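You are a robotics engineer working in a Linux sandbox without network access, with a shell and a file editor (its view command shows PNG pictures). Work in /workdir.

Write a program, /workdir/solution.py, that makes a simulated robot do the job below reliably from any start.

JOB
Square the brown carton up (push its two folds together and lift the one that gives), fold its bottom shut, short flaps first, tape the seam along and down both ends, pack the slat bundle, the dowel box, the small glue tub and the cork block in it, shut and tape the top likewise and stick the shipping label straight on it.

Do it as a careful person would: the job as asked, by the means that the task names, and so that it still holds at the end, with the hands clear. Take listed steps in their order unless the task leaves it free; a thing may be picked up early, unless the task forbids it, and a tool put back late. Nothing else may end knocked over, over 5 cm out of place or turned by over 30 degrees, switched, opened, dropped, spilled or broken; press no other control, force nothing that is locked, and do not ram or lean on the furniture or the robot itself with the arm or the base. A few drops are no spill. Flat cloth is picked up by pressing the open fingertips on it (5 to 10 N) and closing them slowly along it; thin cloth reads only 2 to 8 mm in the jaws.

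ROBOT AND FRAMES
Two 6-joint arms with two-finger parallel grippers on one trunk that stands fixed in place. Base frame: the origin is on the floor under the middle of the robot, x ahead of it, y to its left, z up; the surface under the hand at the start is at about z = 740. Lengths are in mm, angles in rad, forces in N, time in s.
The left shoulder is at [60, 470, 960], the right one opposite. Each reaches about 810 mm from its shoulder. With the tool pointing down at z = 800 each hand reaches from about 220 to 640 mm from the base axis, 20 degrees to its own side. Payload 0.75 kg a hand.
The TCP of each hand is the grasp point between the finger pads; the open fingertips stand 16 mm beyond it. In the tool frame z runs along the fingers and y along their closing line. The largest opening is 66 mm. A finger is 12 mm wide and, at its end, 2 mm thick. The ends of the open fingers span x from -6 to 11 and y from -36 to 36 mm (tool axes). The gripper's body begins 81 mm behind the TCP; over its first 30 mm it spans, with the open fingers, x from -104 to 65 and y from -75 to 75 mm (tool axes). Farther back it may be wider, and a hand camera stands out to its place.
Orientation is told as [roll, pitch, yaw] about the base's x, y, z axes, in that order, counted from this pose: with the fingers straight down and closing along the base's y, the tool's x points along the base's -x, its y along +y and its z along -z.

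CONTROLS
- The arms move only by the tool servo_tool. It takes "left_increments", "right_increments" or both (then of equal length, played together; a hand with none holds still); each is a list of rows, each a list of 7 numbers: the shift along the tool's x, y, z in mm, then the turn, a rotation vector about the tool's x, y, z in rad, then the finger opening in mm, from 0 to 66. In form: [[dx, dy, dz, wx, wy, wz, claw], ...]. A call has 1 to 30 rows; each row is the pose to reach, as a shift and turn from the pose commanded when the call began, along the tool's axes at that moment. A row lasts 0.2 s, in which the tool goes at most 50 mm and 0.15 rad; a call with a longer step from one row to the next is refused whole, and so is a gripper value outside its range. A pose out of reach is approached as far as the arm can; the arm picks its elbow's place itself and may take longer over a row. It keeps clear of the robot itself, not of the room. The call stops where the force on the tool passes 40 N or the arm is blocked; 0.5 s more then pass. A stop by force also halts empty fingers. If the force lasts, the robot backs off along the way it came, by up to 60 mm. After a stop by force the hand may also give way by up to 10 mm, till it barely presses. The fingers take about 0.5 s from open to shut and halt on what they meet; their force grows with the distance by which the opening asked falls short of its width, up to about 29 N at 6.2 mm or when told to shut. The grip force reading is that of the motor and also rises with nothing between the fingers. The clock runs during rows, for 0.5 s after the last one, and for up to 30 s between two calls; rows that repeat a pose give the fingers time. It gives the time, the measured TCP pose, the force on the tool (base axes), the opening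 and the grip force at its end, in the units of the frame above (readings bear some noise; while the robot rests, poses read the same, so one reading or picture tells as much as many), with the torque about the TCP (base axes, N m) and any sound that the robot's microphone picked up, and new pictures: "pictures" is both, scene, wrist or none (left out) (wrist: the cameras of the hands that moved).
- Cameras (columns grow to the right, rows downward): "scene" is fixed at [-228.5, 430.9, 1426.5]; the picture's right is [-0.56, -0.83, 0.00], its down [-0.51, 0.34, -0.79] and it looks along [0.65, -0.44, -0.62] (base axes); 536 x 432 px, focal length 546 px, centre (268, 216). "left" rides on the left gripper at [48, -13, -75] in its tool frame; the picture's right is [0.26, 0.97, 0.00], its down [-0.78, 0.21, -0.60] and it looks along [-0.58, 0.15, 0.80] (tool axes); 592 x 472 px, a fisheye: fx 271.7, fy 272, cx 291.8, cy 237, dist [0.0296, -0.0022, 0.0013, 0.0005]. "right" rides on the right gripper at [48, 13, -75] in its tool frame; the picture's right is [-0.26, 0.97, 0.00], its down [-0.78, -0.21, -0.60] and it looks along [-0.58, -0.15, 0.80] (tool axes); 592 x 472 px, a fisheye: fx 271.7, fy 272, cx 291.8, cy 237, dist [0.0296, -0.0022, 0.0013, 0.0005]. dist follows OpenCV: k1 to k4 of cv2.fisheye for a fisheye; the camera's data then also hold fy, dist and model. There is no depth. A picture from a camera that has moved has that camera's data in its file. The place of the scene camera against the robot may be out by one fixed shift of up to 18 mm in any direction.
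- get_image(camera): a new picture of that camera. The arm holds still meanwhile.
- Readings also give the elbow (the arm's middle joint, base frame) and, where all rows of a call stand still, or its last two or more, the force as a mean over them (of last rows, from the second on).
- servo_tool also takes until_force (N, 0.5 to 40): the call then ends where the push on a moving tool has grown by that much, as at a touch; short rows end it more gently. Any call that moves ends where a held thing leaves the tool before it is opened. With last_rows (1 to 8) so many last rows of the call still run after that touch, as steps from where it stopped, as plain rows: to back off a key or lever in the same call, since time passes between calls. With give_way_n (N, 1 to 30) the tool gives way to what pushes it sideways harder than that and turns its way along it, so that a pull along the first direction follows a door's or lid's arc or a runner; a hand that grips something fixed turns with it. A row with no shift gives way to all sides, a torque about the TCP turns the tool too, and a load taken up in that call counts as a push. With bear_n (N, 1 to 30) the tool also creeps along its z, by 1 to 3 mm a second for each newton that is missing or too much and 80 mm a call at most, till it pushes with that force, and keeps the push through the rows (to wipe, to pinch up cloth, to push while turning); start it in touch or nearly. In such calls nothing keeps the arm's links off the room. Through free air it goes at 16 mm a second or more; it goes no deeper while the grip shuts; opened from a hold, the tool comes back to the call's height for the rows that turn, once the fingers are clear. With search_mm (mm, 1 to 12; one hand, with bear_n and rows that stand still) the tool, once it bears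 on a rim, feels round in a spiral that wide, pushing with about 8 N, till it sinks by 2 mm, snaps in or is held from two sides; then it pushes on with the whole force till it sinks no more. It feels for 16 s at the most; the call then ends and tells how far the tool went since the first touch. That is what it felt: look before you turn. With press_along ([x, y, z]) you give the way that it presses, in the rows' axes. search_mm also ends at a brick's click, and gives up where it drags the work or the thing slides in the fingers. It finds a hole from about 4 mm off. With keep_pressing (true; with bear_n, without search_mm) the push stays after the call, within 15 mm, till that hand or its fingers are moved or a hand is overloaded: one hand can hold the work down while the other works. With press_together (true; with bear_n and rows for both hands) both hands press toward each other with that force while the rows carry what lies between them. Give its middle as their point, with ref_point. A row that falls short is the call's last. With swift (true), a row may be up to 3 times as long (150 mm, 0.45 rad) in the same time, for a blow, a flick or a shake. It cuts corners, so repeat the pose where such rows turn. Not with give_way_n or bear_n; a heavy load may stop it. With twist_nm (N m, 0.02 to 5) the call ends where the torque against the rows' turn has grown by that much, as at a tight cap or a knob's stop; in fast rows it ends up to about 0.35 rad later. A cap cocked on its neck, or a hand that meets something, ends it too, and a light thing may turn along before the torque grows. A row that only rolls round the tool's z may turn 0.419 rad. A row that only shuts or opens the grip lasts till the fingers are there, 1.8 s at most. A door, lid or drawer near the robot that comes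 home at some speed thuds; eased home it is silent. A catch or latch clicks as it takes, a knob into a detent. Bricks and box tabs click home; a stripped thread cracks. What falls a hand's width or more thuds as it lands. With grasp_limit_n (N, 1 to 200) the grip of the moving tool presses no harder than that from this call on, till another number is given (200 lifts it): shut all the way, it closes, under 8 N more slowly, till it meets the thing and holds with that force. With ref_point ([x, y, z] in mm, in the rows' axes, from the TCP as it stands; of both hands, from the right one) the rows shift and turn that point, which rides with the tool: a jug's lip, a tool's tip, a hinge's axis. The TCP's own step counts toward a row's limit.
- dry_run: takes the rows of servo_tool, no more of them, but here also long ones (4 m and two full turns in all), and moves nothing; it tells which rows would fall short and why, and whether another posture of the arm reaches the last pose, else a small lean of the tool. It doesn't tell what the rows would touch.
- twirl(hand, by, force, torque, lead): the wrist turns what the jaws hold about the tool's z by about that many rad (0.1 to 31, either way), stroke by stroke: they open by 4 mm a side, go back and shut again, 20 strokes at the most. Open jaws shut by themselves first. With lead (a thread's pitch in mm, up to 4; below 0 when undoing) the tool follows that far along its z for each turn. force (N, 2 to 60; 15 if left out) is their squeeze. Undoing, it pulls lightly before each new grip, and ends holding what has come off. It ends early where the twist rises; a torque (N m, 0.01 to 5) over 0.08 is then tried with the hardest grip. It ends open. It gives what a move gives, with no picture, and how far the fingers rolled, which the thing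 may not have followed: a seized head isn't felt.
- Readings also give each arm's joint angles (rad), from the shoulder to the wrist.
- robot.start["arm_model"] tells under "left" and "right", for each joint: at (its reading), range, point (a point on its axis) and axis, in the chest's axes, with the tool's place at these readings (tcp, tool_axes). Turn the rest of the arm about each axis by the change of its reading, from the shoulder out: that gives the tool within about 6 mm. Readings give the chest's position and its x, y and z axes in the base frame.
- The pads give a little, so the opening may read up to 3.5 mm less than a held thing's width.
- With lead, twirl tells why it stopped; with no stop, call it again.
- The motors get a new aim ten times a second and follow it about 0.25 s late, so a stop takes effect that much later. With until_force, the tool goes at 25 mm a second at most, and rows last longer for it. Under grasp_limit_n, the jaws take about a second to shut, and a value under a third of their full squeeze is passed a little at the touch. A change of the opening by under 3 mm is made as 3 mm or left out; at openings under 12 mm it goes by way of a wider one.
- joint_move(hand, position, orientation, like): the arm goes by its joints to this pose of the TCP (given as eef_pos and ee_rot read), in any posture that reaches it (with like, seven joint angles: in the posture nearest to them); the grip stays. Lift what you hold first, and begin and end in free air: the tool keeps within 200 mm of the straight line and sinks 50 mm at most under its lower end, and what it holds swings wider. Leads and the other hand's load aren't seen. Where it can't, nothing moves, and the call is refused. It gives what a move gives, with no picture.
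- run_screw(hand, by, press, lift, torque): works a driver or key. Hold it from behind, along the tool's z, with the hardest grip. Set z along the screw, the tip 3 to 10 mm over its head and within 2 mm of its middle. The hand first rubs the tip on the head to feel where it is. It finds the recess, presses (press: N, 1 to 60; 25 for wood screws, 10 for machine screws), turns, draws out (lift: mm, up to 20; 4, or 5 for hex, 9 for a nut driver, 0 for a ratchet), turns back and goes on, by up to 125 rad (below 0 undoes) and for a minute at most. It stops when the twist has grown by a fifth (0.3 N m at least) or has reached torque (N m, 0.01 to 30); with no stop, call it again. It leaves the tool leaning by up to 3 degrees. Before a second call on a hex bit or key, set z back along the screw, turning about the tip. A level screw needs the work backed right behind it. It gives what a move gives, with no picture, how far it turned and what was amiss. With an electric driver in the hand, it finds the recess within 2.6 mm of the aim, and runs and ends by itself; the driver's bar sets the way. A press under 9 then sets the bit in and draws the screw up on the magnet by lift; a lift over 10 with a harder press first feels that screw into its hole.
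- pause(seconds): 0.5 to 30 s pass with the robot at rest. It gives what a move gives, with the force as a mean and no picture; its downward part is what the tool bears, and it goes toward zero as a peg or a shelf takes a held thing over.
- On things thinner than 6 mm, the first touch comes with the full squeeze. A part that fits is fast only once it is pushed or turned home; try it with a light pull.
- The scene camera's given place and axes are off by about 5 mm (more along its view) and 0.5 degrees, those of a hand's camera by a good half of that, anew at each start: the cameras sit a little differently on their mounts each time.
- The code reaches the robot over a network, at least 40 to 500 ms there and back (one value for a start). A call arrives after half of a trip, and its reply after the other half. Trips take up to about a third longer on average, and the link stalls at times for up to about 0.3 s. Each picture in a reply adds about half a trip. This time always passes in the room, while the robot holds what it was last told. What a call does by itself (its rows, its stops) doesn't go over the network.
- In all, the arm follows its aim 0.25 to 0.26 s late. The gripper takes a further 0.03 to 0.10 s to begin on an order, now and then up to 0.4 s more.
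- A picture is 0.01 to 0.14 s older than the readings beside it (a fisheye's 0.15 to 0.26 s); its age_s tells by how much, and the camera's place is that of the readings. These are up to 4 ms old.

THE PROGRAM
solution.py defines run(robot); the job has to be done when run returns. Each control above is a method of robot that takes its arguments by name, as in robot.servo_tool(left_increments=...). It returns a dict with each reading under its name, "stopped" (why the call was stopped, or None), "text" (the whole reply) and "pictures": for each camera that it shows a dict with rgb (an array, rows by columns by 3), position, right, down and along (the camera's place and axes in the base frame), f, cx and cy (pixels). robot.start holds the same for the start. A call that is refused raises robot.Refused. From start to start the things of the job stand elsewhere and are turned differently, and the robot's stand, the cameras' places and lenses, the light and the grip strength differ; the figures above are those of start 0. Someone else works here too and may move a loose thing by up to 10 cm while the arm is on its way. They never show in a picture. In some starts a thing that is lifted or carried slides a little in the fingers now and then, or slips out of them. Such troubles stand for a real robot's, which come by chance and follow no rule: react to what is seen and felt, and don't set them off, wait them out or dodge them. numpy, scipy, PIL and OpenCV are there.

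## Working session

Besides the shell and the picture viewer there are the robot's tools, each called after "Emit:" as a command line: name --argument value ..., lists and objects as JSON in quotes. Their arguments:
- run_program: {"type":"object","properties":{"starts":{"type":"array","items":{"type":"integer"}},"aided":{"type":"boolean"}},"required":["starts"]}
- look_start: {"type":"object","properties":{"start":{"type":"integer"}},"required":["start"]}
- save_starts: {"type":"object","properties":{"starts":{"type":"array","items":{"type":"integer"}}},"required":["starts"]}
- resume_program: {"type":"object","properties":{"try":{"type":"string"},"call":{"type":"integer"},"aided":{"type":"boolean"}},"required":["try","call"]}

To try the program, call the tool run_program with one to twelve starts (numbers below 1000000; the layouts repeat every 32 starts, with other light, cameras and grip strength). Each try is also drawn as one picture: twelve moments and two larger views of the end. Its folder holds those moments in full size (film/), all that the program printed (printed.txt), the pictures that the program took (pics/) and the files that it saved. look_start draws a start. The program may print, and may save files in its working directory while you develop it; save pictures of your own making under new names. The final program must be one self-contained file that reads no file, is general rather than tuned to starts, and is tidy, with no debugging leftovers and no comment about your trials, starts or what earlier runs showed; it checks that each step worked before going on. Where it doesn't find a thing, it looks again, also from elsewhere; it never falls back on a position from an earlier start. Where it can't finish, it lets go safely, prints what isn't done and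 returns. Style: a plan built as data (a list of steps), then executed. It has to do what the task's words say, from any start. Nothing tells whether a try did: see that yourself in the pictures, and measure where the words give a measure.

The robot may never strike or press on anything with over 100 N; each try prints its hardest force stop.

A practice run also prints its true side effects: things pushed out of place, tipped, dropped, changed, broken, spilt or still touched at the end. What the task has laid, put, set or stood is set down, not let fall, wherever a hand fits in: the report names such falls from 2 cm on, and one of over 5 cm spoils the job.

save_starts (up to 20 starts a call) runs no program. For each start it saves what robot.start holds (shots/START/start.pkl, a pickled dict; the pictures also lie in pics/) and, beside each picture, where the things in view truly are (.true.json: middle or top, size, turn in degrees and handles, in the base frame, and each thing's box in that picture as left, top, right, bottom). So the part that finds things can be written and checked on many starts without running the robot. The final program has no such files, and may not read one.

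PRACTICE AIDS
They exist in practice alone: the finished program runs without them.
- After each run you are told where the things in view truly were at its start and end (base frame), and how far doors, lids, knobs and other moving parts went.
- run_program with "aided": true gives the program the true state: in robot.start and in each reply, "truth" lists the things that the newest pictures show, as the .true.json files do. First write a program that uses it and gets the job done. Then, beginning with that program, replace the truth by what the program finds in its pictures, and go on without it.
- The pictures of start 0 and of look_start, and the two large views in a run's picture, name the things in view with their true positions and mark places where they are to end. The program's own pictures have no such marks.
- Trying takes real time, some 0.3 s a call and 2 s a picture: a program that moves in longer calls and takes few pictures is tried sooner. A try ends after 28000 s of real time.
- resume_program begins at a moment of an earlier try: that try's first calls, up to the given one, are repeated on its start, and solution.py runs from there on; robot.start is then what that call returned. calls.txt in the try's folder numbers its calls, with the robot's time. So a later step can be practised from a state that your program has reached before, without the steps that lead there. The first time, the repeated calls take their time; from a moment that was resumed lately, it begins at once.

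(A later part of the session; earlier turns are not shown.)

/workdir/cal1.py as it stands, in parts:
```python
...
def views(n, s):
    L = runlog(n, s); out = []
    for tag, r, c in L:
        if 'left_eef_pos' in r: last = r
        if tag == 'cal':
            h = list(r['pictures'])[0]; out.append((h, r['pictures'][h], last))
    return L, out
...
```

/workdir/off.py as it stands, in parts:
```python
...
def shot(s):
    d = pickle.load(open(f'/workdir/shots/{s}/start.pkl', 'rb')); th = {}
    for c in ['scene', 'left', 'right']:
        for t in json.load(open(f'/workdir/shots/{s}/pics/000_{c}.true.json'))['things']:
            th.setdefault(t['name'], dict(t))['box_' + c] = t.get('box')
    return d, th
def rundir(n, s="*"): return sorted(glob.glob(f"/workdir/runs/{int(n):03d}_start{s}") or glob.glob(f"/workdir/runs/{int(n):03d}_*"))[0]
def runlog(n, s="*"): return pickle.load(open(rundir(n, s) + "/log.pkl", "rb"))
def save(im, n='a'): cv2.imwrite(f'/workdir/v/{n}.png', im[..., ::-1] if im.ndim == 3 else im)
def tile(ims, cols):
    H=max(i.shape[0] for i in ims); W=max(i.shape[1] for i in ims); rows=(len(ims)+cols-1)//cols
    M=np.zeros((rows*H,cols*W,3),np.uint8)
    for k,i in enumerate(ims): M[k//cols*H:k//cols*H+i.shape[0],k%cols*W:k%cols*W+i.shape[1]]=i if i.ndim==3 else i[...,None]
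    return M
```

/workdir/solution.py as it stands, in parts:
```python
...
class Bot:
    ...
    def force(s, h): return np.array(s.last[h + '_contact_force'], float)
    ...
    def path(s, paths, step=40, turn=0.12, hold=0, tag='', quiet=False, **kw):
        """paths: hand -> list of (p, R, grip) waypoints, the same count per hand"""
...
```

```bash
cd /workdir; mkdir -p src; cat > src/a_geom.py <<'EOF'
"""Squares up, tapes, packs, shuts and labels a carton with two arms.

Lengths are in mm and all poses are 4 x 4 matrices in the robot's base frame.
"""
import cv2
import numpy as np
from scipy.optimize import least_squares

X, Y, Z = np.eye(3)
DOWN = np.diag([-1.0, 1.0, -1.0])


class Failure(Exception):
    """A step cannot be completed."""


# ---------------------------------------------------------------- geometry

def vec(*a):
    return np.array(a, float)


def norm(v):
    return np.linalg.norm(v, axis=-1)


def unit(v):
    v = np.asarray(v, float)
    return v / np.maximum(norm(v), 1e-12)[..., None]


def wrap(a, period=2 * np.pi):
    return (a + period / 2) % period - period / 2


def cosd(a):
    return np.cos(np.radians(a))


def sind(a):
    return np.sin(np.radians(a))


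def from_rotvec(w):
    return cv2.Rodrigues(np.asarray(w, float))[0]


def rotvec(R):
    return cv2.Rodrigues(np.ascontiguousarray(R[:3, :3]))[0].ravel()


def rot(axis, degrees):
    return from_rotvec(unit(axis) * np.radians(degrees))


def pose(p=(0, 0, 0), R=np.eye(3)):
    T = np.eye(4)
    T[:3, :3], T[:3, 3] = R, p
    return T


def shift(*p):
    return pose(np.hstack(p))


def turn(axis, degrees, about=(0, 0, 0)):
    R = rot(axis, degrees)
    return pose(about - R @ about, R)


def nudge(x):
    """A small motion: three shifts in mm and three turns in degrees."""
    return pose(x[:3], from_rotvec(np.radians(x[3:6])))


def inv(T):
    return pose(-T[:3, :3].T @ T[:3, 3], T[:3, :3].T)


def apply(T, P):
    return np.asarray(P, float) @ T[:3, :3].T + T[:3, 3]


def blend(A, B, t):
    w = rotvec(A[:3, :3].T @ B[:3, :3])
    return pose(A[:3, 3] + t * (B[:3, 3] - A[:3, 3]), A[:3, :3] @ from_rotvec(w * t))


def gap(A, B):
    """Distance and angle (degrees) between two poses."""
    return norm(A[:3, 3] - B[:3, 3]), np.degrees(norm(rotvec(inv(A) @ B)))


def axes(z, x=None, y=None):
    """The rotation with this z axis whose x (or y) axis is nearest to the one given."""
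    z = unit(z)
    y = unit(np.cross(z, x)) if y is None else unit(np.cross(z, np.cross(y, z)))
    return np.c_[np.cross(y, z), y, z]


def heading(v):
    return np.degrees(np.arctan2(v[1], v[0]))


def planar(x, y, yaw, z=0.0):
    return pose((x, y, z), rot(Z, yaw))


EOF
cat > src/b_robot.py <<'EOF'
# ---------------------------------------------------------------- robot

TIP = 16.0


def tip_at(p, R):
    """The tool pose that puts the fingertips' midpoint at p."""
    return pose(p, R) @ shift(0, 0, -TIP)


class Arm:
    """Kinematics, calibration and the commanded and measured state of one arm."""

    JOINTS = [0, 1, 3, 4, 5, 6]

    def __init__(self, name, start):
        self.name, self.side = name, 1 if name == "left" else -1
        model = start["arm_model"][name]
        at, points, dirs, self.limits = (np.array(model[k], float)[self.JOINTS]
                                         for k in ("at", "point", "axis", "range"))
        self.shoulder = points[1] + np.round(start["chest position"])
        upper = points[2] - points[1]
        self.upper, self.fore = norm(upper), norm(points[4] - points[2])
        self.hand = norm(model["tcp"] - points[4])
        self.crank = np.arctan2(upper @ np.cross(dirs[1], Z), upper[2]) - at[1]
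        s = np.sign(dirs[0, 2])
        self.signs = vec(s, 1, 1, s, 1, s)
        self.offset = np.zeros(6)
        self.trim = np.zeros(6)
        self.read(start)
        self.mount = inv(self.reading) @ camera_pose(start["pictures"][name])
        self.opening = float(np.clip(self.width, 0, 66))
        self.resync()

    def read(self, reply):
        get = lambda key: np.array(reply[f"{self.name}_{key}"], float)
        roll, pitch, yaw = np.degrees(get("ee_rot"))
        self.reading = pose(get("eef_pos"), rot(Z, yaw) @ rot(Y, pitch) @ rot(X, roll) @ DOWN)
        self.joints = get("joint angles")[self.JOINTS]
        self.force, self.torque = get("contact_force"), get("ft_torque")
        self.width, self.squeeze = float(get("width")), float(get("gripper_force"))

    def resync(self):
        """Takes the place where the arm is as the place where it is meant to be."""
        self.command, self.aim = self.reading, self.now
        self.q = self.joints + self.offset
        self.trim = np.zeros(6)

    def corrected(self, reading, joints, offset):
        return self.fk(joints + offset) @ inv(self.fk(joints)) @ reading

    @property
    def now(self):
        return self.corrected(self.reading, self.joints, self.offset)

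    def chain(self, q):
        """The tool pose, a point on each joint's axis and these axes."""
        R, p, points, dirs = np.eye(3), self.shoulder, [], []
        links = (0 * Z, self.upper * vec(np.sin(self.crank), 0, np.cos(self.crank)),
                 0 * Z, self.fore * Z, 0 * Z, self.hand * Z)
        for angle, sign, about_z, link in zip(q * self.signs, self.signs, (1, 0, 0, 1, 0, 1), links):
            c, s = np.cos(angle), np.sin(angle)
            points.append(p)
            dirs.append(R[:, 1 + about_z] * sign)
            R = R @ (((c, -s, 0), (s, c, 0), (0, 0, 1)) if about_z else ((c, 0, s), (0, 1, 0), (-s, 0, c)))
            p = p + R @ link
        return pose(p, R), np.array(points), np.array(dirs)

    def fk(self, q):
        return self.chain(q)[0]

    def jacobian(self, q):
        T, points, dirs = self.chain(q)
        return T, np.r_[np.cross(dirs, T[:3, 3] - points).T, dirs.T]

    def slack(self, q):
        """How far (rad) the nearest joint is from its limit."""
        return min((q - self.offset - self.limits[:, 0]).min(), (self.limits[:, 1] - q + self.offset).min())

    def postures(self, T):
        """All joint angles within the limits that reach this pose."""
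        w = T[:3, 3] - T[:3, 2] * self.hand - self.shoulder
        c = (w @ w - self.upper ** 2 - self.fore ** 2) / (2 * self.upper * self.fore)
        if abs(c) > 1:
            return []
        bend, waist = np.arccos(c), np.arctan2(w[1], w[0])
        lean = np.arctan2(np.hypot(w[0], w[1]), w[2]) - np.arctan2(self.fore * np.sin(bend), self.upper + self.fore * c)
        M = (from_rotvec(Z * waist) @ from_rotvec(Y * (lean + bend))).T @ T[:3, :3]
        a, b, d = np.arctan2(M[1, 2], M[0, 2]), np.arccos(np.clip(M[2, 2], -1, 1)), np.arctan2(M[2, 1], -M[2, 0])
        found = [vec(waist, lean - self.crank, bend + self.crank, *wrist) * self.signs
                 for wrist in ((a, b, d), (wrap(a + np.pi), -b, wrap(d + np.pi)))]
        return [q for q in found if self.slack(q) > 0]

    def follow(self, T, q):
        """The joint angles for a pose close to that of q."""
        weights = vec(1, 1, 1, 200, 200, 200)
        for _ in range(30):
            at, J = self.jacobian(q)
            miss = np.r_[T[:3, 3] - at[:3, 3], rotvec(T[:3, :3] @ at[:3, :3].T)] * weights
            if norm(miss) < 0.2:
                break
            J = J * weights[:, None]
            q = q + np.linalg.solve(J.T @ J + 30 * np.eye(6), J.T @ miss)
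        if norm(miss) > 3 or self.slack(q) < 0:
            raise Failure(f"the {self.name} hand cannot reach {T[:3, 3].round()} {q.round(2)}")
        return q


class Robot:
    """Moves both arms to true poses and takes pictures whose cameras are placed truly."""

    def __init__(self, link):
        self.link = link
        self.left, self.right = Arm("left", link.start), Arm("right", link.start)
        self.arms = (self.left, self.right)
        self.scene_pose = camera_pose(link.start["pictures"]["scene"])

    def call(self, control, **arguments):
        reply = getattr(self.link, control)(**arguments)
        if "left_eef_pos" in reply:
            for arm in self.arms:
                arm.read(reply)
        return reply

    def look(self, arm=None):
        name = arm.name if arm else "scene"
        picture = self.call("get_image", camera=name)["pictures"][name]
        return View(picture, arm.now @ arm.mount if arm else self.scene_pose, arm)

    def play(self, tracks, **options):
        """Runs rows of (joint angles, opening) for one or both arms; tells why it stopped, if it did."""
        count = max(len(rows) for rows in tracks.values())
        for first in range(0, count, 30):
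            arguments, ends = dict(options), {}
            for arm, rows in tracks.items():
                rows = (rows + rows[-1:] * (count - len(rows)))[first:first + 30]
                commands = [arm.fk(q - arm.offset + arm.trim) for q, _ in rows]
                steps = [inv(arm.command) @ T for T in commands]
                arguments[arm.name + "_increments"] = [[*S[:3, 3].tolist(), *rotvec(S).tolist(), float(row[1])]
                                                       for S, row in zip(steps, rows)]
                ends[arm] = (commands[-1], *rows[-1])
            reply = self.call("servo_tool", **arguments)
            for arm, (arm.command, arm.q, arm.opening) in ends.items():
                arm.aim = arm.fk(arm.q)
                if reply["stopped"]:
                    arm.resync()
            if reply["stopped"]:
                return reply["stopped"]
        return None

    def move(self, paths, step=30.0, hold=0, **options):
        """Moves along straight lines through waypoints: poses, openings or pairs of both."""
        tracks = {arm: [] for arm in paths}
        state = {arm: (arm.aim, arm.q, arm.opening) for arm in paths}
        for waypoints in zip(*paths.values()):
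            goals = {}
            for arm, w in zip(paths, waypoints):
                T, _, opening = state[arm]
                goals[arm] = w if isinstance(w, tuple) else (w, opening) if np.ndim(w) else (T, w)
            gaps = np.array([gap(state[arm][0], goals[arm][0]) for arm in paths])
            n = max(1, int(np.ceil((gaps / (step, min(7.0, step / 2))).max() - 0.05)))
            for arm, (goal, opening) in goals.items():
                T, q, _ = state[arm]
                for i in range(1, n + 1):
                    q = arm.follow(blend(T, goal, i / n), q)
                    tracks[arm].append((q, opening))
                state[arm] = (goal, q, opening)
        return self.play({arm: rows + rows[-1:] * hold for arm, rows in tracks.items()}, **options)

    def go(self, arm, *waypoints, **options):
        return self.move({arm: waypoints}, **options)

    def swing(self, routes, hold=0, step=40.0):
        """Moves by the joints through lists of joint angles."""
        tracks = {}
        for arm, route in routes.items():
            rows, q = [], arm.q
            for goal in route:
                samples = [arm.fk(q + (goal - q) * t) for t in np.linspace(0, 1, 11)]
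                worst = np.max([gap(a, b) for a, b in zip(samples, samples[1:])], axis=0) * 10
                n = int(max(worst[0] / step, worst[1] / 7.0, abs(goal - q).max() / 0.14)) + 1
                rows += [(q + (goal - q) * i / n, arm.opening) for i in range(1, n + 1)]
                q = goal
            tracks[arm] = rows + rows[-1:] * hold
        return self.play(tracks)

    def settle(self, *arms, within=1.5):
        """Trims the commands until the soft joints hold the tools where they are meant to be."""
        for _ in range(4):
            off = [arm for arm in arms if max(gap(arm.now, arm.aim) / vec(1, 0.7)) > within]
            if not off:
                break
            for arm in off:
                miss = arm.q - arm.follow(arm.now, arm.q)
                arm.trim = np.clip(arm.trim + miss, -0.06, 0.06)
            self.play({arm: [(arm.q, arm.opening)] * 2 for arm in off})


EOF
cat > src/c_view.py <<'EOF'
# ---------------------------------------------------------------- cameras

def camera_pose(picture):
    R = np.c_[picture["right"], picture["down"], picture["along"]]
    return pose(picture["position"], from_rotvec(rotvec(R)))


class View:
    """A picture together with its camera's lens and pose."""

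    def __init__(self, picture, T, arm=None):
        self.rgb, self.T, self.arm = np.asarray(picture["rgb"], np.uint8), T, arm
        self.focal = vec(picture["f"], picture.get("fy", picture["f"]))
        self.centre = vec(picture["cx"], picture["cy"]) - 0.5
        self.fisheye = np.r_[picture["dist"][::-1], 1] if picture.get("model") == "fisheye" else None
        if arm:
            self.reading, self.joints = arm.reading, arm.joints

    @property
    def eye(self):
        return self.T[:3, 3]

    def project(self, P):
        q = (np.asarray(P, float) - self.eye) @ self.T[:3, :3]
        if self.fisheye is None:
            scale = 1 / np.maximum(q[..., 2], 1e-3)
        else:
            r = norm(q[..., :2]) + 1e-9
            angle = np.arctan2(r, q[..., 2])
            scale = angle * np.polyval(self.fisheye, angle ** 2) / r
        return self.centre + self.focal * q[..., :2] * scale[..., None]

    def own_rays(self, uv):
        xy = (np.asarray(uv, float) - self.centre) / self.focal
        r = norm(xy)[..., None] + 1e-9
        angle = np.arctan(r)
        if self.fisheye is not None:
            for _ in range(8):
                angle = r / np.polyval(self.fisheye, angle ** 2)
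        return np.concatenate([xy / r * np.sin(angle), np.cos(angle)], -1)

    def rays(self, uv):
        return self.own_rays(uv) @ self.T[:3, :3].T

    def on_plane(self, uv, z):
        v = self.rays(uv)
        return self.eye + v * ((z - self.eye[2]) / v[..., 2])[..., None]

    def features(self):
        """Rays (camera axes) and descriptors of corners away from the dark robot."""
        dark = (cv2.GaussianBlur(self.rgb, (0, 0), 1).max(2) < 70).astype(np.uint8)
        dark = cv2.dilate(cv2.morphologyEx(dark, cv2.MORPH_OPEN, np.ones((7, 7))), np.ones((13, 13)))
        sift = cv2.SIFT_create(nfeatures=900, contrastThreshold=0.015)
        spots, codes = sift.detectAndCompute(cv2.cvtColor(self.rgb, cv2.COLOR_RGB2GRAY), 1 - dark)
        fine = [i for i, spot in enumerate(spots) if spot.size < 9]
        if len(fine) < 2:
            return np.eye(3), np.zeros((3, 128))
        uv = np.array([spots[i].pt for i in fine]) - 0.25
        return self.own_rays(uv), np.sqrt(codes[fine] / codes[fine].sum(1, keepdims=True))


def match_views(views):
    """Pairs of rays that see the same corner, with the numbers of their views."""
    features = [view.features() for view in views]
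    pairs = []
    for i, (rays_i, codes_i) in enumerate(features):
        for j, (rays_j, codes_j) in enumerate(features[:i]):
            likeness = codes_i @ codes_j.T
            best = likeness.argmax(1)
            second, first = np.partition(likeness, -2, axis=1)[:, -2:].T
            mutual = likeness.argmax(0)[best] == np.arange(len(best))
            good = mutual & (1 - first < 0.5 * (1 - second)) & (first > 0.93)
            pairs += [(i, j, *a, *b) for a, b in zip(rays_i[good], rays_j[best[good]])]
    pairs = np.reshape(pairs, (-1, 8))
    return pairs[:, 0].astype(int), pairs[:, 1].astype(int), pairs[:, 2:5], pairs[:, 5:]


def calibrate(robot, views):
    """Finds joint offsets and camera mounts that make the views agree; gives the count of matches."""
    first, second, rays_a, rays_b = match_views(views)
    spread = np.r_[np.tile([1, 1, 1, 3, 2, 3, 2, 2, 2, 0.25, 0.25, 0.25], 2), 12, 12, 12, 0.5, 0.5, 0.5]

    def place(view, x):
        if view.arm is None:
            return robot.scene_pose @ nudge(x[24:])
        y = x[:12] if view.arm is robot.left else x[12:24]
        return view.arm.corrected(view.reading, view.joints, np.radians(y[:6])) @ view.arm.mount @ nudge(y[6:])

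    def misses(x):
        T = np.array([place(view, x) for view in views])
        a = np.einsum("nij,nj->ni", T[first, :3, :3], rays_a)
        b = np.einsum("nij,nj->ni", T[second, :3, :3], rays_b)
        base = T[first, :3, 3] - T[second, :3, 3]
        na, nb = np.cross(base, a), np.cross(base, b)
        return 272 * (na * b).sum(1) / np.sqrt((na ** 2 + nb ** 2).sum(1) + 1)

    x = np.zeros(len(spread))
    for scale in (20, 10, 5, 3, 2, 1.2, 0.8, 0.6, 0.5, 0.5, 0.5, 0.5):
        miss = misses(x)
        J = np.array([misses(x + 0.01 * e) - miss for e in np.eye(len(x))]).T / 0.01
        JW = J.T / (scale ** 2 + miss ** 2) / 4
        x -= np.linalg.solve(JW @ J + np.diag(spread ** -2.0), JW @ miss + x / spread ** 2)
    agreed = abs(misses(x)) < 0.8
    for view, T in [(view, place(view, x)) for view in views]:
        view.T = T
    robot.scene_pose = robot.scene_pose @ nudge(x[24:])
    for arm, y in zip(robot.arms, (x[:12], x[12:24])):
        arm.q = arm.q - arm.offset + np.radians(y[:6])
        arm.offset, arm.mount, arm.aim = np.radians(y[:6]), arm.mount @ nudge(y[6:]), arm.fk(arm.q)
    seen = np.bincount(np.r_[first[agreed], second[agreed]], minlength=len(views))
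    print("cal", x.round(2), seen, np.median(abs(miss)))  #dev
    return min(sum(n for n, view in zip(seen, views) if view.arm is arm) for arm in robot.arms)


EOF
cat > dev/devtools.py <<'EOF'

import pickle, os, glob, time, traceback
np.set_printoptions(precision=2, suppress=True, linewidth=200)
LOG = []; TRUTH = {}; DEV = dict(calls=0, quiet=True, time=0)
_call = Robot.call
def _devcall(self, control, **a):
    r = _call(self, control, **a)
    if control not in ('get_image', 'dry_run'): DEV['calls'] += 1
    DEV['time'] = r.get('time', DEV['time'])
    for t in r.get('truth') or []: TRUTH[t['name']] = dict(t, seen=DEV['calls'])
    extra = [l for l in r['text'].split('\n') if not l.startswith(('left_', 'right_', 'time', 'chest', 'taken', 'left joints', 'right joints'))]
    extra += [l for l in r['text'].split('\n') if l.startswith(('left_', 'right_')) and l.split(':')[0].split('_', 1)[1] not in ('eef_pos', 'ee_rot', 'contact_force', 'mean force', 'ft_torque', 'width', 'gripper_force', 'joint angles', 'elbow')]
    if extra or r['stopped']: print('  !', DEV['calls'], r['stopped'], extra)
    return r
Robot.call = _devcall
_play = Robot.play
def _devplay(self, tracks, **o):
    before = {a.name: a.q for a in tracks}
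    r = _play(self, tracks, **o)
    LOG.append(('play', DEV['calls'], {a.name: dict(q0=before[a.name], rows=np.array([x[0] for x in tracks[a]]), trim=a.trim.copy(), q=a.joints + a.offset, now=a.now, aim=a.aim, force=a.force, torque=a.torque, width=a.width, stopped=r) for a in tracks}))
    return r
Robot.play = _devplay
_look = Robot.look
def _devlook(self, arm=None):
    v = _look(self, arm)
    LOG.append(('view', DEV['calls'], dict({k: x for k, x in vars(v).items() if k != 'arm'}, name=arm.name if arm else 'scene', truth=dict(TRUTH), step=DEV.get('step'), hands={a.name: (a.now, a.joints + a.offset, a.width) for a in self.arms})))
    return v
Robot.look = _devlook
def st(tag, *arms):
    for a in arms:
        print(f"{tag} #{DEV['calls']} {a.name[0]}", a.now[:3, 3].round(0), 'err', (a.now - a.aim)[:3, 3].round(1), np.degrees(rotvec(a.now @ inv(a.aim))).round(1), 'F', a.force.round(0), 'w', a.width, a.squeeze)
def tr(tag='', *more):
    o = []
    for n, t in TRUTH.items():
        if t['seen'] < DEV['calls']: continue
        if 'now' in t: o.append(''.join(w[0] for w in n.split()[2:]) + f"={t['now']:.0f}")
        elif n == 'brown carton' or any(m in n for m in more): o.insert(0, f"{n.split()[-1]} {t['centre']} yaw {t['yaw']} tilt {t['tilt']}")
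    print('  T', tag, f"#{DEV['calls']}", ' '.join(o))
def dump_state(job):
    link = job.bot.link; job.bot.link = None
    try: s = pickle.dumps(_flat(job))
    finally: job.bot.link = link
    return s
def _flat(o, memo=None):
    memo = {} if memo is None else memo
    if type(o).__name__ in globals() and hasattr(o, '__dict__') and type(o) is globals()[type(o).__name__]:
        if id(o) in memo: return ('@ref', id(o))
        memo[id(o)] = 1; return ('@obj', id(o), type(o).__name__, {k: _flat(v, memo) for k, v in vars(o).items()})
    if isinstance(o, dict): return ('@dict', [(_flat(k, memo), _flat(v, memo)) for k, v in o.items()])
    if isinstance(o, (list, tuple)): return ('@seq', type(o), [_flat(v, memo) for v in o])
    return o
def _unflat(o, memo):
    if not isinstance(o, tuple): return o
    if o[0] == '@ref': return memo[o[1]]
    if o[0] == '@dict': return {_unflat(k, memo): _unflat(v, memo) for k, v in o[1]}
    if o[0] == '@seq': return o[1](_unflat(v, memo) for v in o[2])
    x = memo[o[1]] = object.__new__(globals()[o[2]])
    for k, v in o[3].items(): x.__dict__[k] = _unflat(v, memo)
    return x
def checkpoint(job, name):
    pickle.dump((dump_state(job), DEV['calls'], dict(TRUTH), name), open(f"ck_{DEV['time']:.1f}_{job.bot.right.reading[0, 3]:.0f}.pkl", 'wb'))
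    print(f"CK {name} call {DEV['calls']} t={DEV['time']:.0f}")
def restore(link):
    """job and the name of the last finished step, if this is a resumed try"""
    for t in link.start.get('truth') or []: TRUTH[t['name']] = dict(t, seen=0)
    if link.start['time'] < 0.3: return None, None
    fs = [(abs(float(f.split('_')[-2]) - link.start['time']) + abs(float(f.split('_')[-1][:-4]) - link.start['right_eef_pos'][0]) // 2, -os.path.getmtime(f), f) for f in glob.glob('/workdir/runs/*/ck_*.pkl') if f.split('/')[-2].split('start')[1].split('_')[0] == os.getcwd().split('start')[1].split('_')[0]]
    f = min(fs); s, DEV['calls'], t, name = pickle.load(open(f[2], 'rb')); print('restored', f[2][14:], name, round(f[0], 2))
    for k, v in t.items(): TRUTH.setdefault(k, v)
    job = _unflat(pickle.loads(s), {}); job.bot.link = link
    for a in job.bot.arms: a.read(link.start)
    return job, name
def run_steps(link, make, steps):
    job, done = restore(link)
    if job is None: job = make(link)
    names = [s.__name__ for s in steps]
    try:
        for s in steps[names.index(done) + 1 if done else 0:]:
            DEV['step'] = s.__name__; s(job); checkpoint(job, s.__name__)
    except Exception: print(traceback.format_exc()[-900:])
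    finally: pickle.dump(LOG, open('log.pkl', 'wb'))
EOF
cat > dev/x0.py <<'EOF'
class Job:
    def __init__(s, link): s.bot = Robot(link)
SURVEY = [[0.77, -0.03, 1.59, -0.14, 0.86, 0.88], [1.37, -0.2, 2.03, -1.02, 1.28, -1.73], [-0.17, 0.7, 0.85, 0.93, 1.87, -1.22], [-0.09, 0.35, 1.66, 1.17, 1.0, -1.04],
          [-0.44, -0.2, 2.4, 1.33, 1.08, -1.23], [-0.15, 0.55, 1.68, 1.53, 1.42, 1.19], [0.7, 0.15, 1.98, 1.29, -0.57, 2.6], [0.45, 0.1, 2.22, -1.01, -0.53, 2.23]]
HOME = vec(0.15, -0.26, 2.0, 0, 1.2, 0.14)
def cal(j):
    b = j.bot; views = []
    for a in b.arms:
        T = a.fk(HOME); R = T[:3, :3] @ DOWN
        rpy = [np.arctan2(R[2, 1], R[2, 2]), -np.arcsin(R[2, 0]), np.arctan2(R[1, 0], R[0, 0])]
        b.call('joint_move', hand=a.name, position=T[:3, 3].tolist(), orientation=[float(x) for x in rpy])
        a.command = a.aim = T; a.q = HOME
    views.append(b.look())
    for q in SURVEY:
        b.swing({a: [vec(*q)] for a in b.arms}, hold=3); st('v', *b.arms)
        views += [b.look(a) for a in b.arms]
    b.swing({a: [HOME] for a in b.arms}, hold=2); st('home', *b.arms)
    t = time.process_time(); calibrate(b, views); print('cpu', time.process_time() - t)
EOF
cat > dev/x1.py <<'EOF'
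def square(j):
    b = j.bot; L, R = b.arms
    RL = axes(vec(0, 0.1, -1), y=X); RR = axes(vec(0, 0.6, -1), x=-Z)
    RL = axes(vec(0, 0.3, -1), x=-Y)
    b.move({L: [(tip_at(vec(433, 215, 850), RL), 50), tip_at(vec(433, 205, 750), RL)], R: [(tip_at(vec(415, -215, 880), RR), 50), tip_at(vec(415, -200, 756), RR)]}, hold=2)
    st('a', L, R); b.settle(L, R); st('b', L, R)
    b.move({L: [tip_at(vec(433, 203, 742), RL), tip_at(vec(433, 193, 742), RL)], R: [tip_at(vec(415, -198, 745), RR), tip_at(vec(415, -183, 745), RR)]}, step=4, hold=2)
    st('c', L, R); b.look(); b.look(L); b.look(R); tr()
    c = vec(415, -35, 745)
    for a in (10, 25, 45, 70, 90):
        RR = axes(vec(0, 0.6 + a / 90, -1), x=-Z)
        b.go(R, tip_at(c + (147 - a / 6) * vec(0, -cosd(a), sind(a)), RR), step=8, hold=1); st(a, L, R); b.look(); tr(a)
def release(j):
    b = j.bot; L, R = b.arms
    b.go(R, shift(0, -100, 0) @ R.aim, step=10); b.look(); tr()
    b.call('pause', seconds=10); b.look(); tr()
def run(link): run_steps(link, Job, [cal, square, release])
EOF
cat > mk.sh <<'EOF'
#!/bin/bash
cd /workdir; cat src/*.py dev/devtools.py $(for f in "$@"; do echo dev/$f.py; done) > solution.py; python3 -m py_compile solution.py
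EOF
./mk.sh x0 x1
```

```text
(no output)
```

Emit:
run_program --starts '[15]' --aided true

```text
start 15: the program ran to its end; ended at 85 s after 53 calls; force stops 0; side effects: pk carton left is still touched; picture: runs/006_start15/film.png
truly, at the start (base frame, mm): brown carton middle [433.0, 75.0, 742.0], turned -90.0 degrees; slat bundle middle [451.0, 364.0, 755.0], turned -178.0 degrees; brown carton inside top [393.0, 75.0, 818.0], turned -90.0 degrees; dowel box middle [431.0, 476.0, 757.0], turned 71.0 degrees; small glue tub middle [609.0, 54.0, 757.0], turned 3.0 degrees; cork block middle [610.0, 206.0, 754.0], turned 98.0 degrees; shipping label middle [493.0, -445.0, 815.0], turned -90.0 degrees; brown carton back bottom flap middle [349.0, -75.0, 751.0], turned to 0.0 degrees (shut 90.0, open 0.0); brown carton back wall middle [433.0, -75.0, 751.0], turned to 178.0 degrees (shut 90.0, open 0.0); brown carton left wall middle [433.0, 110.0, 748.0], turned to 2.0 degrees (shut 90.0, open 0.0); brown carton left top flap middle [513.0, 110.0, 748.0], turned to 0.0 degrees (shut 90.0, open 0.0); brown carton left bottom flap middle [353.0, 110.0, 748.0], turned to 0.0 degrees (shut 90.0, open 0.0); brown carton front bottom flap middle [349.0, 75.0, 742.0], turned to 0.0 degrees (shut 90.0, open 0.0); brown carton back top flap middle [517.0, -75.0, 751.0], turned to 0.0 degrees (shut 90.0, open 0.0); brown carton front top flap middle [517.0, 75.0, 742.0], turned to 0.0 degrees (shut 90.0, open 0.0); red tape gun middle [462.0, -291.0, 769.0], turned 10.0 degrees
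truly, at the end (base frame, mm): brown carton middle [435.0, 77.0, 742.0], turned -91.0 degrees; slat bundle middle [451.0, 364.0, 755.0], turned -178.0 degrees; brown carton inside top [395.0, 78.0, 818.0], turned -91.0 degrees; dowel box middle [431.0, 476.0, 757.0], turned 71.0 degrees; small glue tub middle [609.0, 54.0, 757.0], turned 3.0 degrees; cork block middle [610.0, 206.0, 754.0], turned 98.0 degrees; brown carton left wall middle [435.0, 112.0, 748.0], turned to 2.0 degrees (shut 90.0, open 0.0); brown carton left bottom flap middle [355.0, 113.0, 748.0], turned to 0.0 degrees (shut 90.0, open 0.0); brown carton left top flap middle [515.0, 111.0, 748.0], turned to 0.0 degrees (shut 90.0, open 0.0); brown carton right wall middle [432.0, -108.0, 744.0], turned to 2.0 degrees (shut 90.0, open 0.0); brown carton front bottom flap middle [351.0, 78.0, 742.0], turned to 0.0 degrees (shut 90.0, open 0.0); brown carton back wall middle [432.0, -73.0, 751.0], turned to 178.0 degrees (shut 90.0, open 0.0); brown carton front top flap middle [518.0, 76.0, 742.0], turned to -0.0 degrees (shut 90.0, open 0.0); brown carton back bottom flap middle [348.0, -72.0, 751.0], turned to 0.0 degrees (shut 90.0, open 0.0); brown carton right top flap middle [512.0, -109.0, 744.0], turned to -0.0 degrees (shut 90.0, open 0.0); brown carton back top flap middle [516.0, -74.0, 751.0], turned to 0.0 degrees (shut 90.0, open 0.0)
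truly, parts that move: brown carton back bottom flap turns from 90 (shut) to 0 (open) degrees: 0 at the start, 0 to 0 on the way, 0 at the end; brown carton back wall turns from 90 (shut) to 0 (open) degrees: 178 at the start, 178 to 178 on the way, 178 at the end; brown carton left wall turns from 90 (shut) to 0 (open) degrees: 2 at the start, 2 to 2 on the way, 2 at the end; brown carton left top flap turns from 90 (shut) to 0 (open) degrees: 0 at the start, 0 to 0 on the way, 0 at the end; brown carton left bottom flap turns from 90 (shut) to 0 (open) degrees: 0 at the start, 0 to 0 on the way, 0 at the end; brown carton front bottom flap turns from 90 (shut) to 0 (open) degrees: 0 at the start, 0 to 0 on the way, 0 at the end; brown carton back top flap turns from 90 (shut) to 0 (open) degrees: 0 at the start, 0 to 0 on the way, 0 at the end; brown carton front top flap turns from 90 (shut) to 0 (open) degrees: 0 at the start, 0 to 0 on the way, -0 at the end
5 402 242 662 526 806 411] 0.21681191648081632
cpu 2.5757859919999997
CK cal call 13 t=48
a #14 l [428. 207. 761.] err [-4.6  6.4 -4.8] [1.  1.2 0.3] F [-7.  6.  5.] w 49.7 0.1
a #14 r [ 410. -207.  768.] err [-4.7  1.4 -1.7] [-0.3  0.4  0.7] F [-6. -2.  9.] w 49.7 0.0
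b #18 l [432. 202. 763.] err [-0.8  1.3 -2.7] [0.5 0.1 0.2] F [ 6. -5. -4.] w 49.9 0.1
b #18 r [ 415. -208.  769.] err [-0.2 -0.1 -1.1] [-0.1  0.2  0.3] F [-3.  2.  4.] w 49.7 0.0
c #19 l [431. 190. 763.] err [-1.9  1.7  5.2] [-0.  -0.2 -0.3] F [-7.  7.  2.] w 49.9 0.0
c #19 r [ 425. -201.  766.] err [10.1 -9.5  7.3] [ 0.3 -1.2 -1. ] F [-6. -5. 12.] w 49.7 0.0
  T  #19 carton [433.0, 75.0, 742.0] yaw -90.0 tilt 0 bbf=0 bw=178 lw=2 ltf=0 lbf=0 fbf=0 rtf=-0 rw=2 rbf=-0
10 #20 l [431. 190. 763.] err [-1.8  1.3  5.2] [-0.  -0.2 -0.3] F [-6.  6.  3.] w 49.9 0.0
10 #20 r [ 419. -194.  775.] err [ 3.5 -6.2 -8.4] [-0.5  0.9 -1. ] F [ 6.  4. -4.] w 49.9 0.1
  T 10 #20 carton [435.0, 77.0, 742.0] yaw -91.0 tilt 0 bbf=0 bw=178 lw=2 ltf=0 lbf=0 rtf=-0 rw=2 rbf=-0
25 #21 l [431. 190. 763.] err [-1.7  1.2  5.3] [-0.  -0.2 -0.3] F [-6.  5.  1.] w 49.9 0.0
25 #21 r [ 418. -183.  807.] err [  3.3  -7.6 -10.1] [-0.5  1.1 -0.5] F [ 4.  3. -4.] w 49.9 0.1
  T 25 #21 carton [435.0, 77.0, 742.0] yaw -91.0 tilt 0 bbf=0 bw=178 lw=2 ltf=0 lbf=0 fbf=0 rtf=-0 rw=2 rbf=-0
45 #22 l [431. 189. 763.] err [-1.5  0.9  5.3] [-0.  -0.2 -0.3] F [-4.  5.  2.] w 49.9 0.1
45 #22 r [ 418. -158.  842.] err [  3.2 -12.8 -12.7] [-1.   1.4 -1.2] F [-0. -1. -5.] w 49.9 0.0
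  T 45 #22 carton [435.0, 77.0, 742.0] yaw -91.0 tilt 0 bbf=0 bw=178 lw=2 ltf=0 lbf=0 fbf=0 rtf=-0 rw=2 rbf=-0
70 #23 l [431. 189. 763.] err [-1.5  0.7  5.3] [-0.  -0.2 -0.3] F [-4.  4.  2.] w 49.9 0.1
70 #23 r [ 424. -106.  877.] err [  8.8 -12.1  -4.2] [-0.5  0.2 -1.3] F [-6. -4.  2.] w 49.9 0.1
  T 70 #23 carton [435.0, 77.0, 742.0] yaw -91.0 tilt 0 bbf=0 bw=178 lw=2 ltf=0 lbf=0 fbf=0 ftf=0 rw=2 rbf=-0
90 #24 l [431. 189. 763.] err [-1.5  0.5  5.2] [-0.  -0.2 -0.3] F [-4.  4.  2.] w 49.9 0.0
90 #24 r [423. -59. 882.] err [  8.3 -10.5  -3.3] [-0.4  0.4 -1.2] F [-3. -2.  3.] w 49.9 0.0
  T 90 #24 carton [435.0, 77.0, 742.0] yaw -91.0 tilt 0 bbf=0 bw=178 lw=2 ltf=0 lbf=0 fbf=0 btf=0 ftf=0 rw=2
CK square call 24 t=72
  T  #25 carton [435.0, 77.0, 742.0] yaw -91.0 tilt 0 bbf=0 bw=178 lw=2 ltf=0 lbf=0 fbf=0 ftf=0 rtf=-0 rw=2 rbf=-0
  T  #26 carton [435.0, 77.0, 742.0] yaw -91.0 tilt 0 bbf=0 bw=178 lw=2 ltf=0 lbf=0 fbf=0 ftf=-0 rtf=-0 rw=2 rbf=-0
CK release call 26 t=85
```

```bash
cd /workdir; head -22 runs/006_start15/printed.txt | tail -6; head -8 runs/006_start15/calls.txt; sed -i "s/    if control not in ('get_image', 'dry_run'): DEV\['calls'\] += 1/    DEV['calls'] += 1/" dev/devtools.py
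cat >> dev/devtools.py <<'EOF'
import builtins
def print(*a, **k):
    with open('out.txt', 'a') as f: builtins.print(*a, file=f, **k)
EOF
cat > dev/x2.py <<'EOF'
def ident(j):
    b = j.bot; rng = np.random.default_rng(0)
    def jm(a, q):
        T = a.fk(q); R = T[:3, :3] @ DOWN
        rpy = [np.arctan2(R[2, 1], R[2, 2]), -np.arcsin(R[2, 0]), np.arctan2(R[1, 0], R[0, 0])]
        b.call('joint_move', hand=a.name, position=T[:3, 3].tolist(), orientation=[float(x) for x in rpy], like=[q[0], q[1], 0, *q[2:]])
        a.command = a.aim = T; a.q = q
    for a in b.arms: jm(a, HOME)
    q = HOME; A = b.right
    for i in range(220):
        while True:
            sc = rng.choice([0.01, 0.03, 0.1, 0.5])
            n = q + rng.normal(size=6) * sc
            T = A.fk(n); p = T[:3, 3]
            if A.slack(n) > .2 and 230 < p[0] < 600 and -600 < p[1] < -160 and 900 < p[2] < 1150 and n[4] > .25 and n[2] > .6 and abs(n[3]) < 1.8 and T[2, 2] < .1 and all(A.fk(q + (n - q) * t)[2, 3] > 890 for t in (.3, .5, .7)): break
        q = n
        b.swing({a: [q] for a in b.arms}, hold=int(rng.choice([0, 2])), step=rng.choice([10, 40]))
        if i % 5 == 0: b.play({a: [(q, 66)] * 5 for a in b.arms})
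def run(link): run_steps(link, Job, [ident])
EOF
./mk.sh x0 x2
```

```text
home #13 l [ 370.  420. 1006.] err [ -2.8  -2.4 -13. ] [ 0.3  2.  -0.1] F [-1. -1. -4.] w 66.0 0.0
home #13 r [ 368. -420. 1008.] err [ -4.8   2.7 -10.6] [-0.4  2.2  0. ] F [ 1.  2. -3.] w 66.0 0.0
cal [ 1.41  0.2  -0.68 -1.75 -1.17 -2.89 -0.82  2.04  5.19  0.06  0.25  0.21  0.36  0.17 -0.19 -3.24  1.12  3.68  2.1   3.16 -3.64 -0.1   0.17  0.12 -0.31  2.78  7.54 -0.34  0.47  0.53] [149 821 504 548 455 208 137 540 281 495 245 402 242 662 526 806 411] 0.21681191648081632
cpu 2.5757859919999997
CK cal call 13 t=48
a #14 l [428. 207. 761.] err [-4.6  6.4 -4.8] [1.  1.2 0.3] F [-7.  6.  5.] w 49.7 0.1
1 1.4 s joint_move
2 3.2 s joint_move
3 3.3 s get_image
4 6.3 s servo_tool
5 6.3 s get_image
6 6.4 s get_image
7 13.0 s servo_tool
8 14.4 s servo_tool
```

Emit:
run_program --starts '[15,7]' --aided true

```text
start 15: the program ran to its end; ended at 364 s after 266 calls; force stops 0; side effects: none; picture: runs/007_start15/film.png
truly, at the start (base frame, mm): brown carton middle [433.0, 75.0, 742.0], turned -90.0 degrees; slat bundle middle [451.0, 364.0, 755.0], turned -178.0 degrees; brown carton inside top [393.0, 75.0, 818.0], turned -90.0 degrees; dowel box middle [431.0, 476.0, 757.0], turned 71.0 degrees; small glue tub middle [609.0, 54.0, 757.0], turned 3.0 degrees; cork block middle [610.0, 206.0, 754.0], turned 98.0 degrees; shipping label middle [493.0, -445.0, 815.0], turned -90.0 degrees; brown carton back bottom flap middle [349.0, -75.0, 751.0], turned to 0.0 degrees (shut 90.0, open 0.0); brown carton back wall middle [433.0, -75.0, 751.0], turned to 178.0 degrees (shut 90.0, open 0.0); brown carton left wall middle [433.0, 110.0, 748.0], turned to 2.0 degrees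 (shut 90.0, open 0.0); brown carton left top flap middle [513.0, 110.0, 748.0], turned to 0.0 degrees (shut 90.0, open 0.0); brown carton left bottom flap middle [353.0, 110.0, 748.0], turned to 0.0 degrees (shut 90.0, open 0.0); brown carton front bottom flap middle [349.0, 75.0, 742.0], turned to 0.0 degrees (shut 90.0, open 0.0); brown carton back top flap middle [517.0, -75.0, 751.0], turned to 0.0 degrees (shut 90.0, open 0.0); brown carton front top flap middle [517.0, 75.0, 742.0], turned to 0.0 degrees (shut 90.0, open 0.0); red tape gun middle [462.0, -291.0, 769.0], turned 10.0 degrees
truly, at the end (base frame, mm): brown carton middle [433.0, 75.0, 742.0], turned -90.0 degrees; slat bundle middle [451.0, 364.0, 755.0], turned -178.0 degrees; brown carton inside top [393.0, 75.0, 818.0], turned -90.0 degrees; dowel box middle [431.0, 476.0, 757.0], turned 71.0 degrees; small glue tub middle [609.0, 54.0, 757.0], turned 3.0 degrees; cork block middle [610.0, 206.0, 754.0], turned 98.0 degrees; shipping label middle [493.0, -445.0, 815.0], turned -90.0 degrees; label feeder middle [519.0, -445.0, 777.0], turned -90.0 degrees; red tape gun middle [462.0, -291.0, 769.0], turned 10.0 degrees; brown carton left wall middle [433.0, 110.0, 748.0], turned to 2.0 degrees (shut 90.0, open 0.0); brown carton right top flap middle [513.0, -110.0, 744.0], turned to -0.0 degrees (shut 90.0, open 0.0); brown carton left top flap middle [513.0, 110.0, 748.0], turned to 0.0 degrees (shut 90.0, open 0.0); brown carton left bottom flap middle [353.0, 110.0, 748.0], turned to 0.0 degrees (shut 90.0, open 0.0); brown carton back wall middle [433.0, -75.0, 751.0], turned to 178.0 degrees (shut 90.0, open 0.0); brown carton back top flap middle [517.0, -75.0, 751.0], turned to 0.0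 degrees (shut 90.0, open 0.0); brown carton front top flap middle [517.0, 75.0, 742.0], turned to 0.0 degrees (shut 90.0, open 0.0)
truly, parts that move: brown carton back bottom flap turns from 90 (shut) to 0 (open) degrees: 0 at the start, 0 to 0 on the way, 0 at the end; brown carton back wall turns from 90 (shut) to 0 (open) degrees: 178 at the start, 178 to 178 on the way, 178 at the end; brown carton left wall turns from 90 (shut) to 0 (open) degrees: 2 at the start, 2 to 2 on the way, 2 at the end; brown carton left top flap turns from 90 (shut) to 0 (open) degrees: 0 at the start, 0 to 0 on the way, 0 at the end; brown carton left bottom flap turns from 90 (shut) to 0 (open) degrees: 0 at the start, 0 to 0 on the way, 0 at the end; brown carton front bottom flap turns from 90 (shut) to 0 (open) degrees: 0 at the start, 0 to 0 on the way, 0 at the end; brown carton back top flap turns from 90 (shut) to 0 (open) degrees: 0 at the start, 0 to 0 on the way, 0 at the end; brown carton front top flap turns from 90 (shut) to 0 (open) degrees: 0 at the start, 0 to 0 on the way, 0 at the end

start 7: the program ran to its end; ended at 391 s after 266 calls; force stops 0; side effects: none; picture: runs/007_start7/film.png
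truly, at the start (base frame, mm): slat bundle middle [392.0, 342.0, 755.0], turned 162.0 degrees; brown carton inside top [443.0, 125.0, 818.0], turned -90.0 degrees; dowel box middle [538.0, 524.0, 757.0], turned -123.0 degrees; small glue tub middle [534.0, 377.0, 757.0], turned -156.0 degrees; cork block middle [679.0, 153.0, 754.0], turned -161.0 degrees; shipping label middle [543.0, -395.0, 815.0], turned -90.0 degrees; brown carton back bottom flap middle [399.0, -25.0, 751.0], turned to 0.0 degrees (shut 90.0, open 0.0); brown carton right bottom flap middle [403.0, -60.0, 744.0], turned to -0.0 degrees (shut 90.0, open 0.0); brown carton front bottom flap middle [399.0, 125.0, 742.0], turned to 0.0 degrees (shut 90.0, open 0.0); brown carton back wall middle [483.0, -25.0, 751.0], turned to 178.0 degrees (shut 90.0, open 0.0); brown carton right wall middle [483.0, -60.0, 744.0], turned to 2.0 degrees (shut 90.0, open 0.0); brown carton left bottom flap middle [403.0, 160.0, 748.0], turned to 0.0 degrees (shut 90.0, open 0.0); brown carton left wall middle [483.0, 160.0, 748.0], turned to 2.0 degrees (shut 90.0, open 0.0); brown carton back top flap middle [567.0, -25.0, 751.0], turned to 0.0 degrees (shut 90.0, open 0.0); brown carton right top flap middle [563.0, -60.0, 744.0], turned to -0.0 degrees (shut 90.0, open 0.0); brown carton left top flap middle [563.0, 160.0, 748.0], turned to 0.0 degrees (shut 90.0, open 0.0)
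truly, at the end (base frame, mm): slat bundle middle [392.0, 342.0, 755.0], turned 162.0 degrees; brown carton inside top [443.0, 125.0, 818.0], turned -90.0 degrees; dowel box middle [538.0, 524.0, 757.0], turned -123.0 degrees; small glue tub middle [534.0, 377.0, 757.0], turned -156.0 degrees; cork block middle [679.0, 153.0, 754.0], turned -161.0 degrees; shipping label middle [543.0, -395.0, 815.0], turned -90.0 degrees; label feeder middle [569.0, -395.0, 777.0], turned -90.0 degrees; red tape gun middle [512.0, -241.0, 769.0], turned 10.0 degrees; brown carton left wall middle [483.0, 160.0, 748.0], turned to 2.0 degrees (shut 90.0, open 0.0); brown carton left bottom flap middle [403.0, 160.0, 748.0], turned to 0.0 degrees (shut 90.0, open 0.0); brown carton left top flap middle [563.0, 160.0, 748.0], turned to 0.0 degrees (shut 90.0, open 0.0); brown carton front bottom flap middle [399.0, 125.0, 742.0], turned to 0.0 degrees (shut 90.0, open 0.0); brown carton front top flap middle [567.0, 125.0, 742.0], turned to 0.0 degrees (shut 90.0, open 0.0); brown carton right bottom flap middle [403.0, -60.0, 744.0], turned to -0.0 degrees (shut 90.0, open 0.0); brown carton back wall middle [483.0, -25.0, 751.0], turned to 178.0 degrees (shut 90.0, open 0.0)
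truly, parts that move: brown carton back bottom flap turns from 90 (shut) to 0 (open) degrees: 0 at the start, 0 to 0 on the way, 0 at the end; brown carton right bottom flap turns from 90 (shut) to 0 (open) degrees: -0 at the start, -0 to -0 on the way, -0 at the end; brown carton front bottom flap turns from 90 (shut) to 0 (open) degrees: 0 at the start, 0 to 0 on the way, 0 at the end; brown carton back wall turns from 90 (shut) to 0 (open) degrees: 178 at the start, 178 to 178 on the way, 178 at the end; brown carton right wall turns from 90 (shut) to 0 (open) degrees: 2 at the start, 2 to 2 on the way, 2 at the end; brown carton left bottom flap turns from 90 (shut) to 0 (open) degrees: 0 at the start, 0 to 0 on the way, 0 at the end; brown carton left wall turns from 90 (shut) to 0 (open) degrees: 2 at the start, 2 to 2 on the way, 2 at the end; brown carton back top flap turns from 90 (shut) to 0 (open) degrees: 0 at the start, 0 to 0 on the way, 0 at the end
```

```bash
cd /workdir; cat > o2.py <<'EOF'
import glob, pickle, os, json, sys
for f in sorted(glob.glob('/workdir/src/*.py')): exec(compile(open(f).read(), f, 'exec'))
np.set_printoptions(precision=2, suppress=True, linewidth=200)
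def shot(s):
    d = pickle.load(open(f'/workdir/shots/{s}/start.pkl', 'rb')); th = {}
    for c in ['scene', 'left', 'right']:
        for t in json.load(open(f'/workdir/shots/{s}/pics/000_{c}.true.json'))['things']: th.setdefault(t['name'], dict(t))
    return d, th
def rundir(n=None, s='*'):
    if n is None: n = max(int(d.split('_')[0]) for d in os.listdir('/workdir/runs'))
    return sorted(glob.glob(f"/workdir/runs/{int(n):03d}_start{s}") or glob.glob(f"/workdir/runs/{int(n):03d}_*"))[0]
def runlog(n=None, s='*'): return pickle.load(open(rundir(n, s) + '/log.pkl', 'rb'))
def save(im, n='a'): cv2.imwrite(f'/workdir/v/{n}.png', im[..., ::-1] if im.ndim == 3 else im)
def tile(ims, cols):
    H=max(i.shape[0] for i in ims); W=max(i.shape[1] for i in ims); cols=min(cols,len(ims)); rows=(len(ims)+cols-1)//cols
    M=np.zeros((rows*H,cols*W,3),np.uint8)
    for k,i in enumerate(ims): M[k//cols*H:k//cols*H+i.shape[0],k%cols*W:k%cols*W+i.shape[1]]=i if i.ndim==3 else i[...,None]
    return M
_d = shot(15)[0]; LA, RA = Arm('left', _d), Arm('right', _d)
def views_of(n=None, s='*'):
    out = []
    for k, c, d in runlog(n, s):
        if k == 'view':
            v = object.__new__(View); v.__dict__.update(d); v.call = c; v.arm = {'left': LA, 'right': RA}.get(v.name); out.append(v)
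    return out
def label(im, t):
    im = np.ascontiguousarray(im).copy(); cv2.putText(im, str(t), (3, 14), 0, .5, (255, 255, 0), 1); return im
EOF
rm -f v/a.png; python3 -c "
from o2 import *
ims=[]
for s in (15,7):
  L=runlog(7,s)
  for h in ('left','right'):
    D=[d[h] for k,c,d in L if k=='play']
    dq=np.array([d['rows'][-1]-d['q0'] for d in D]); e=np.degrees([d['q']-d['rows'][-1] for d in D])
    for i in range(6):
        im=np.full((230,300,3),255,np.uint8); im[:,0]=im[0]=0; im[:,150]=200
        for k in range(-2,3): im[115-k*50]=200 if k else 100
        for n,(a,b) in enumerate(zip(dq[:,i],e[:,i])):
            if a: cv2.circle(im,(int(150+30*np.arcsinh(a/.01)),int(115-b*50)),2,(255-n*255//len(D),0,n*255//len(D)),-1)
        cv2.putText(im,f'{s}{h[0]} j{i}',(3,14),0,.45,(0,0,0)); ims.append(im)
    k=np.where(~dq.any(1))[0]; print('creep',np.abs(e[k]-e[k-1]).mean(0))
save(tile(ims,6))
"
```

```text
creep [0.03 0.01 0.06 0.04 0.03 0.02]
creep [0.02 0.02 0.07 0.07 0.03 0.06]
creep [0.03 0.01 0.05 0.05 0.04 0.03]
creep [0.03 0.02 0.07 0.03 0.02 0.02]
```

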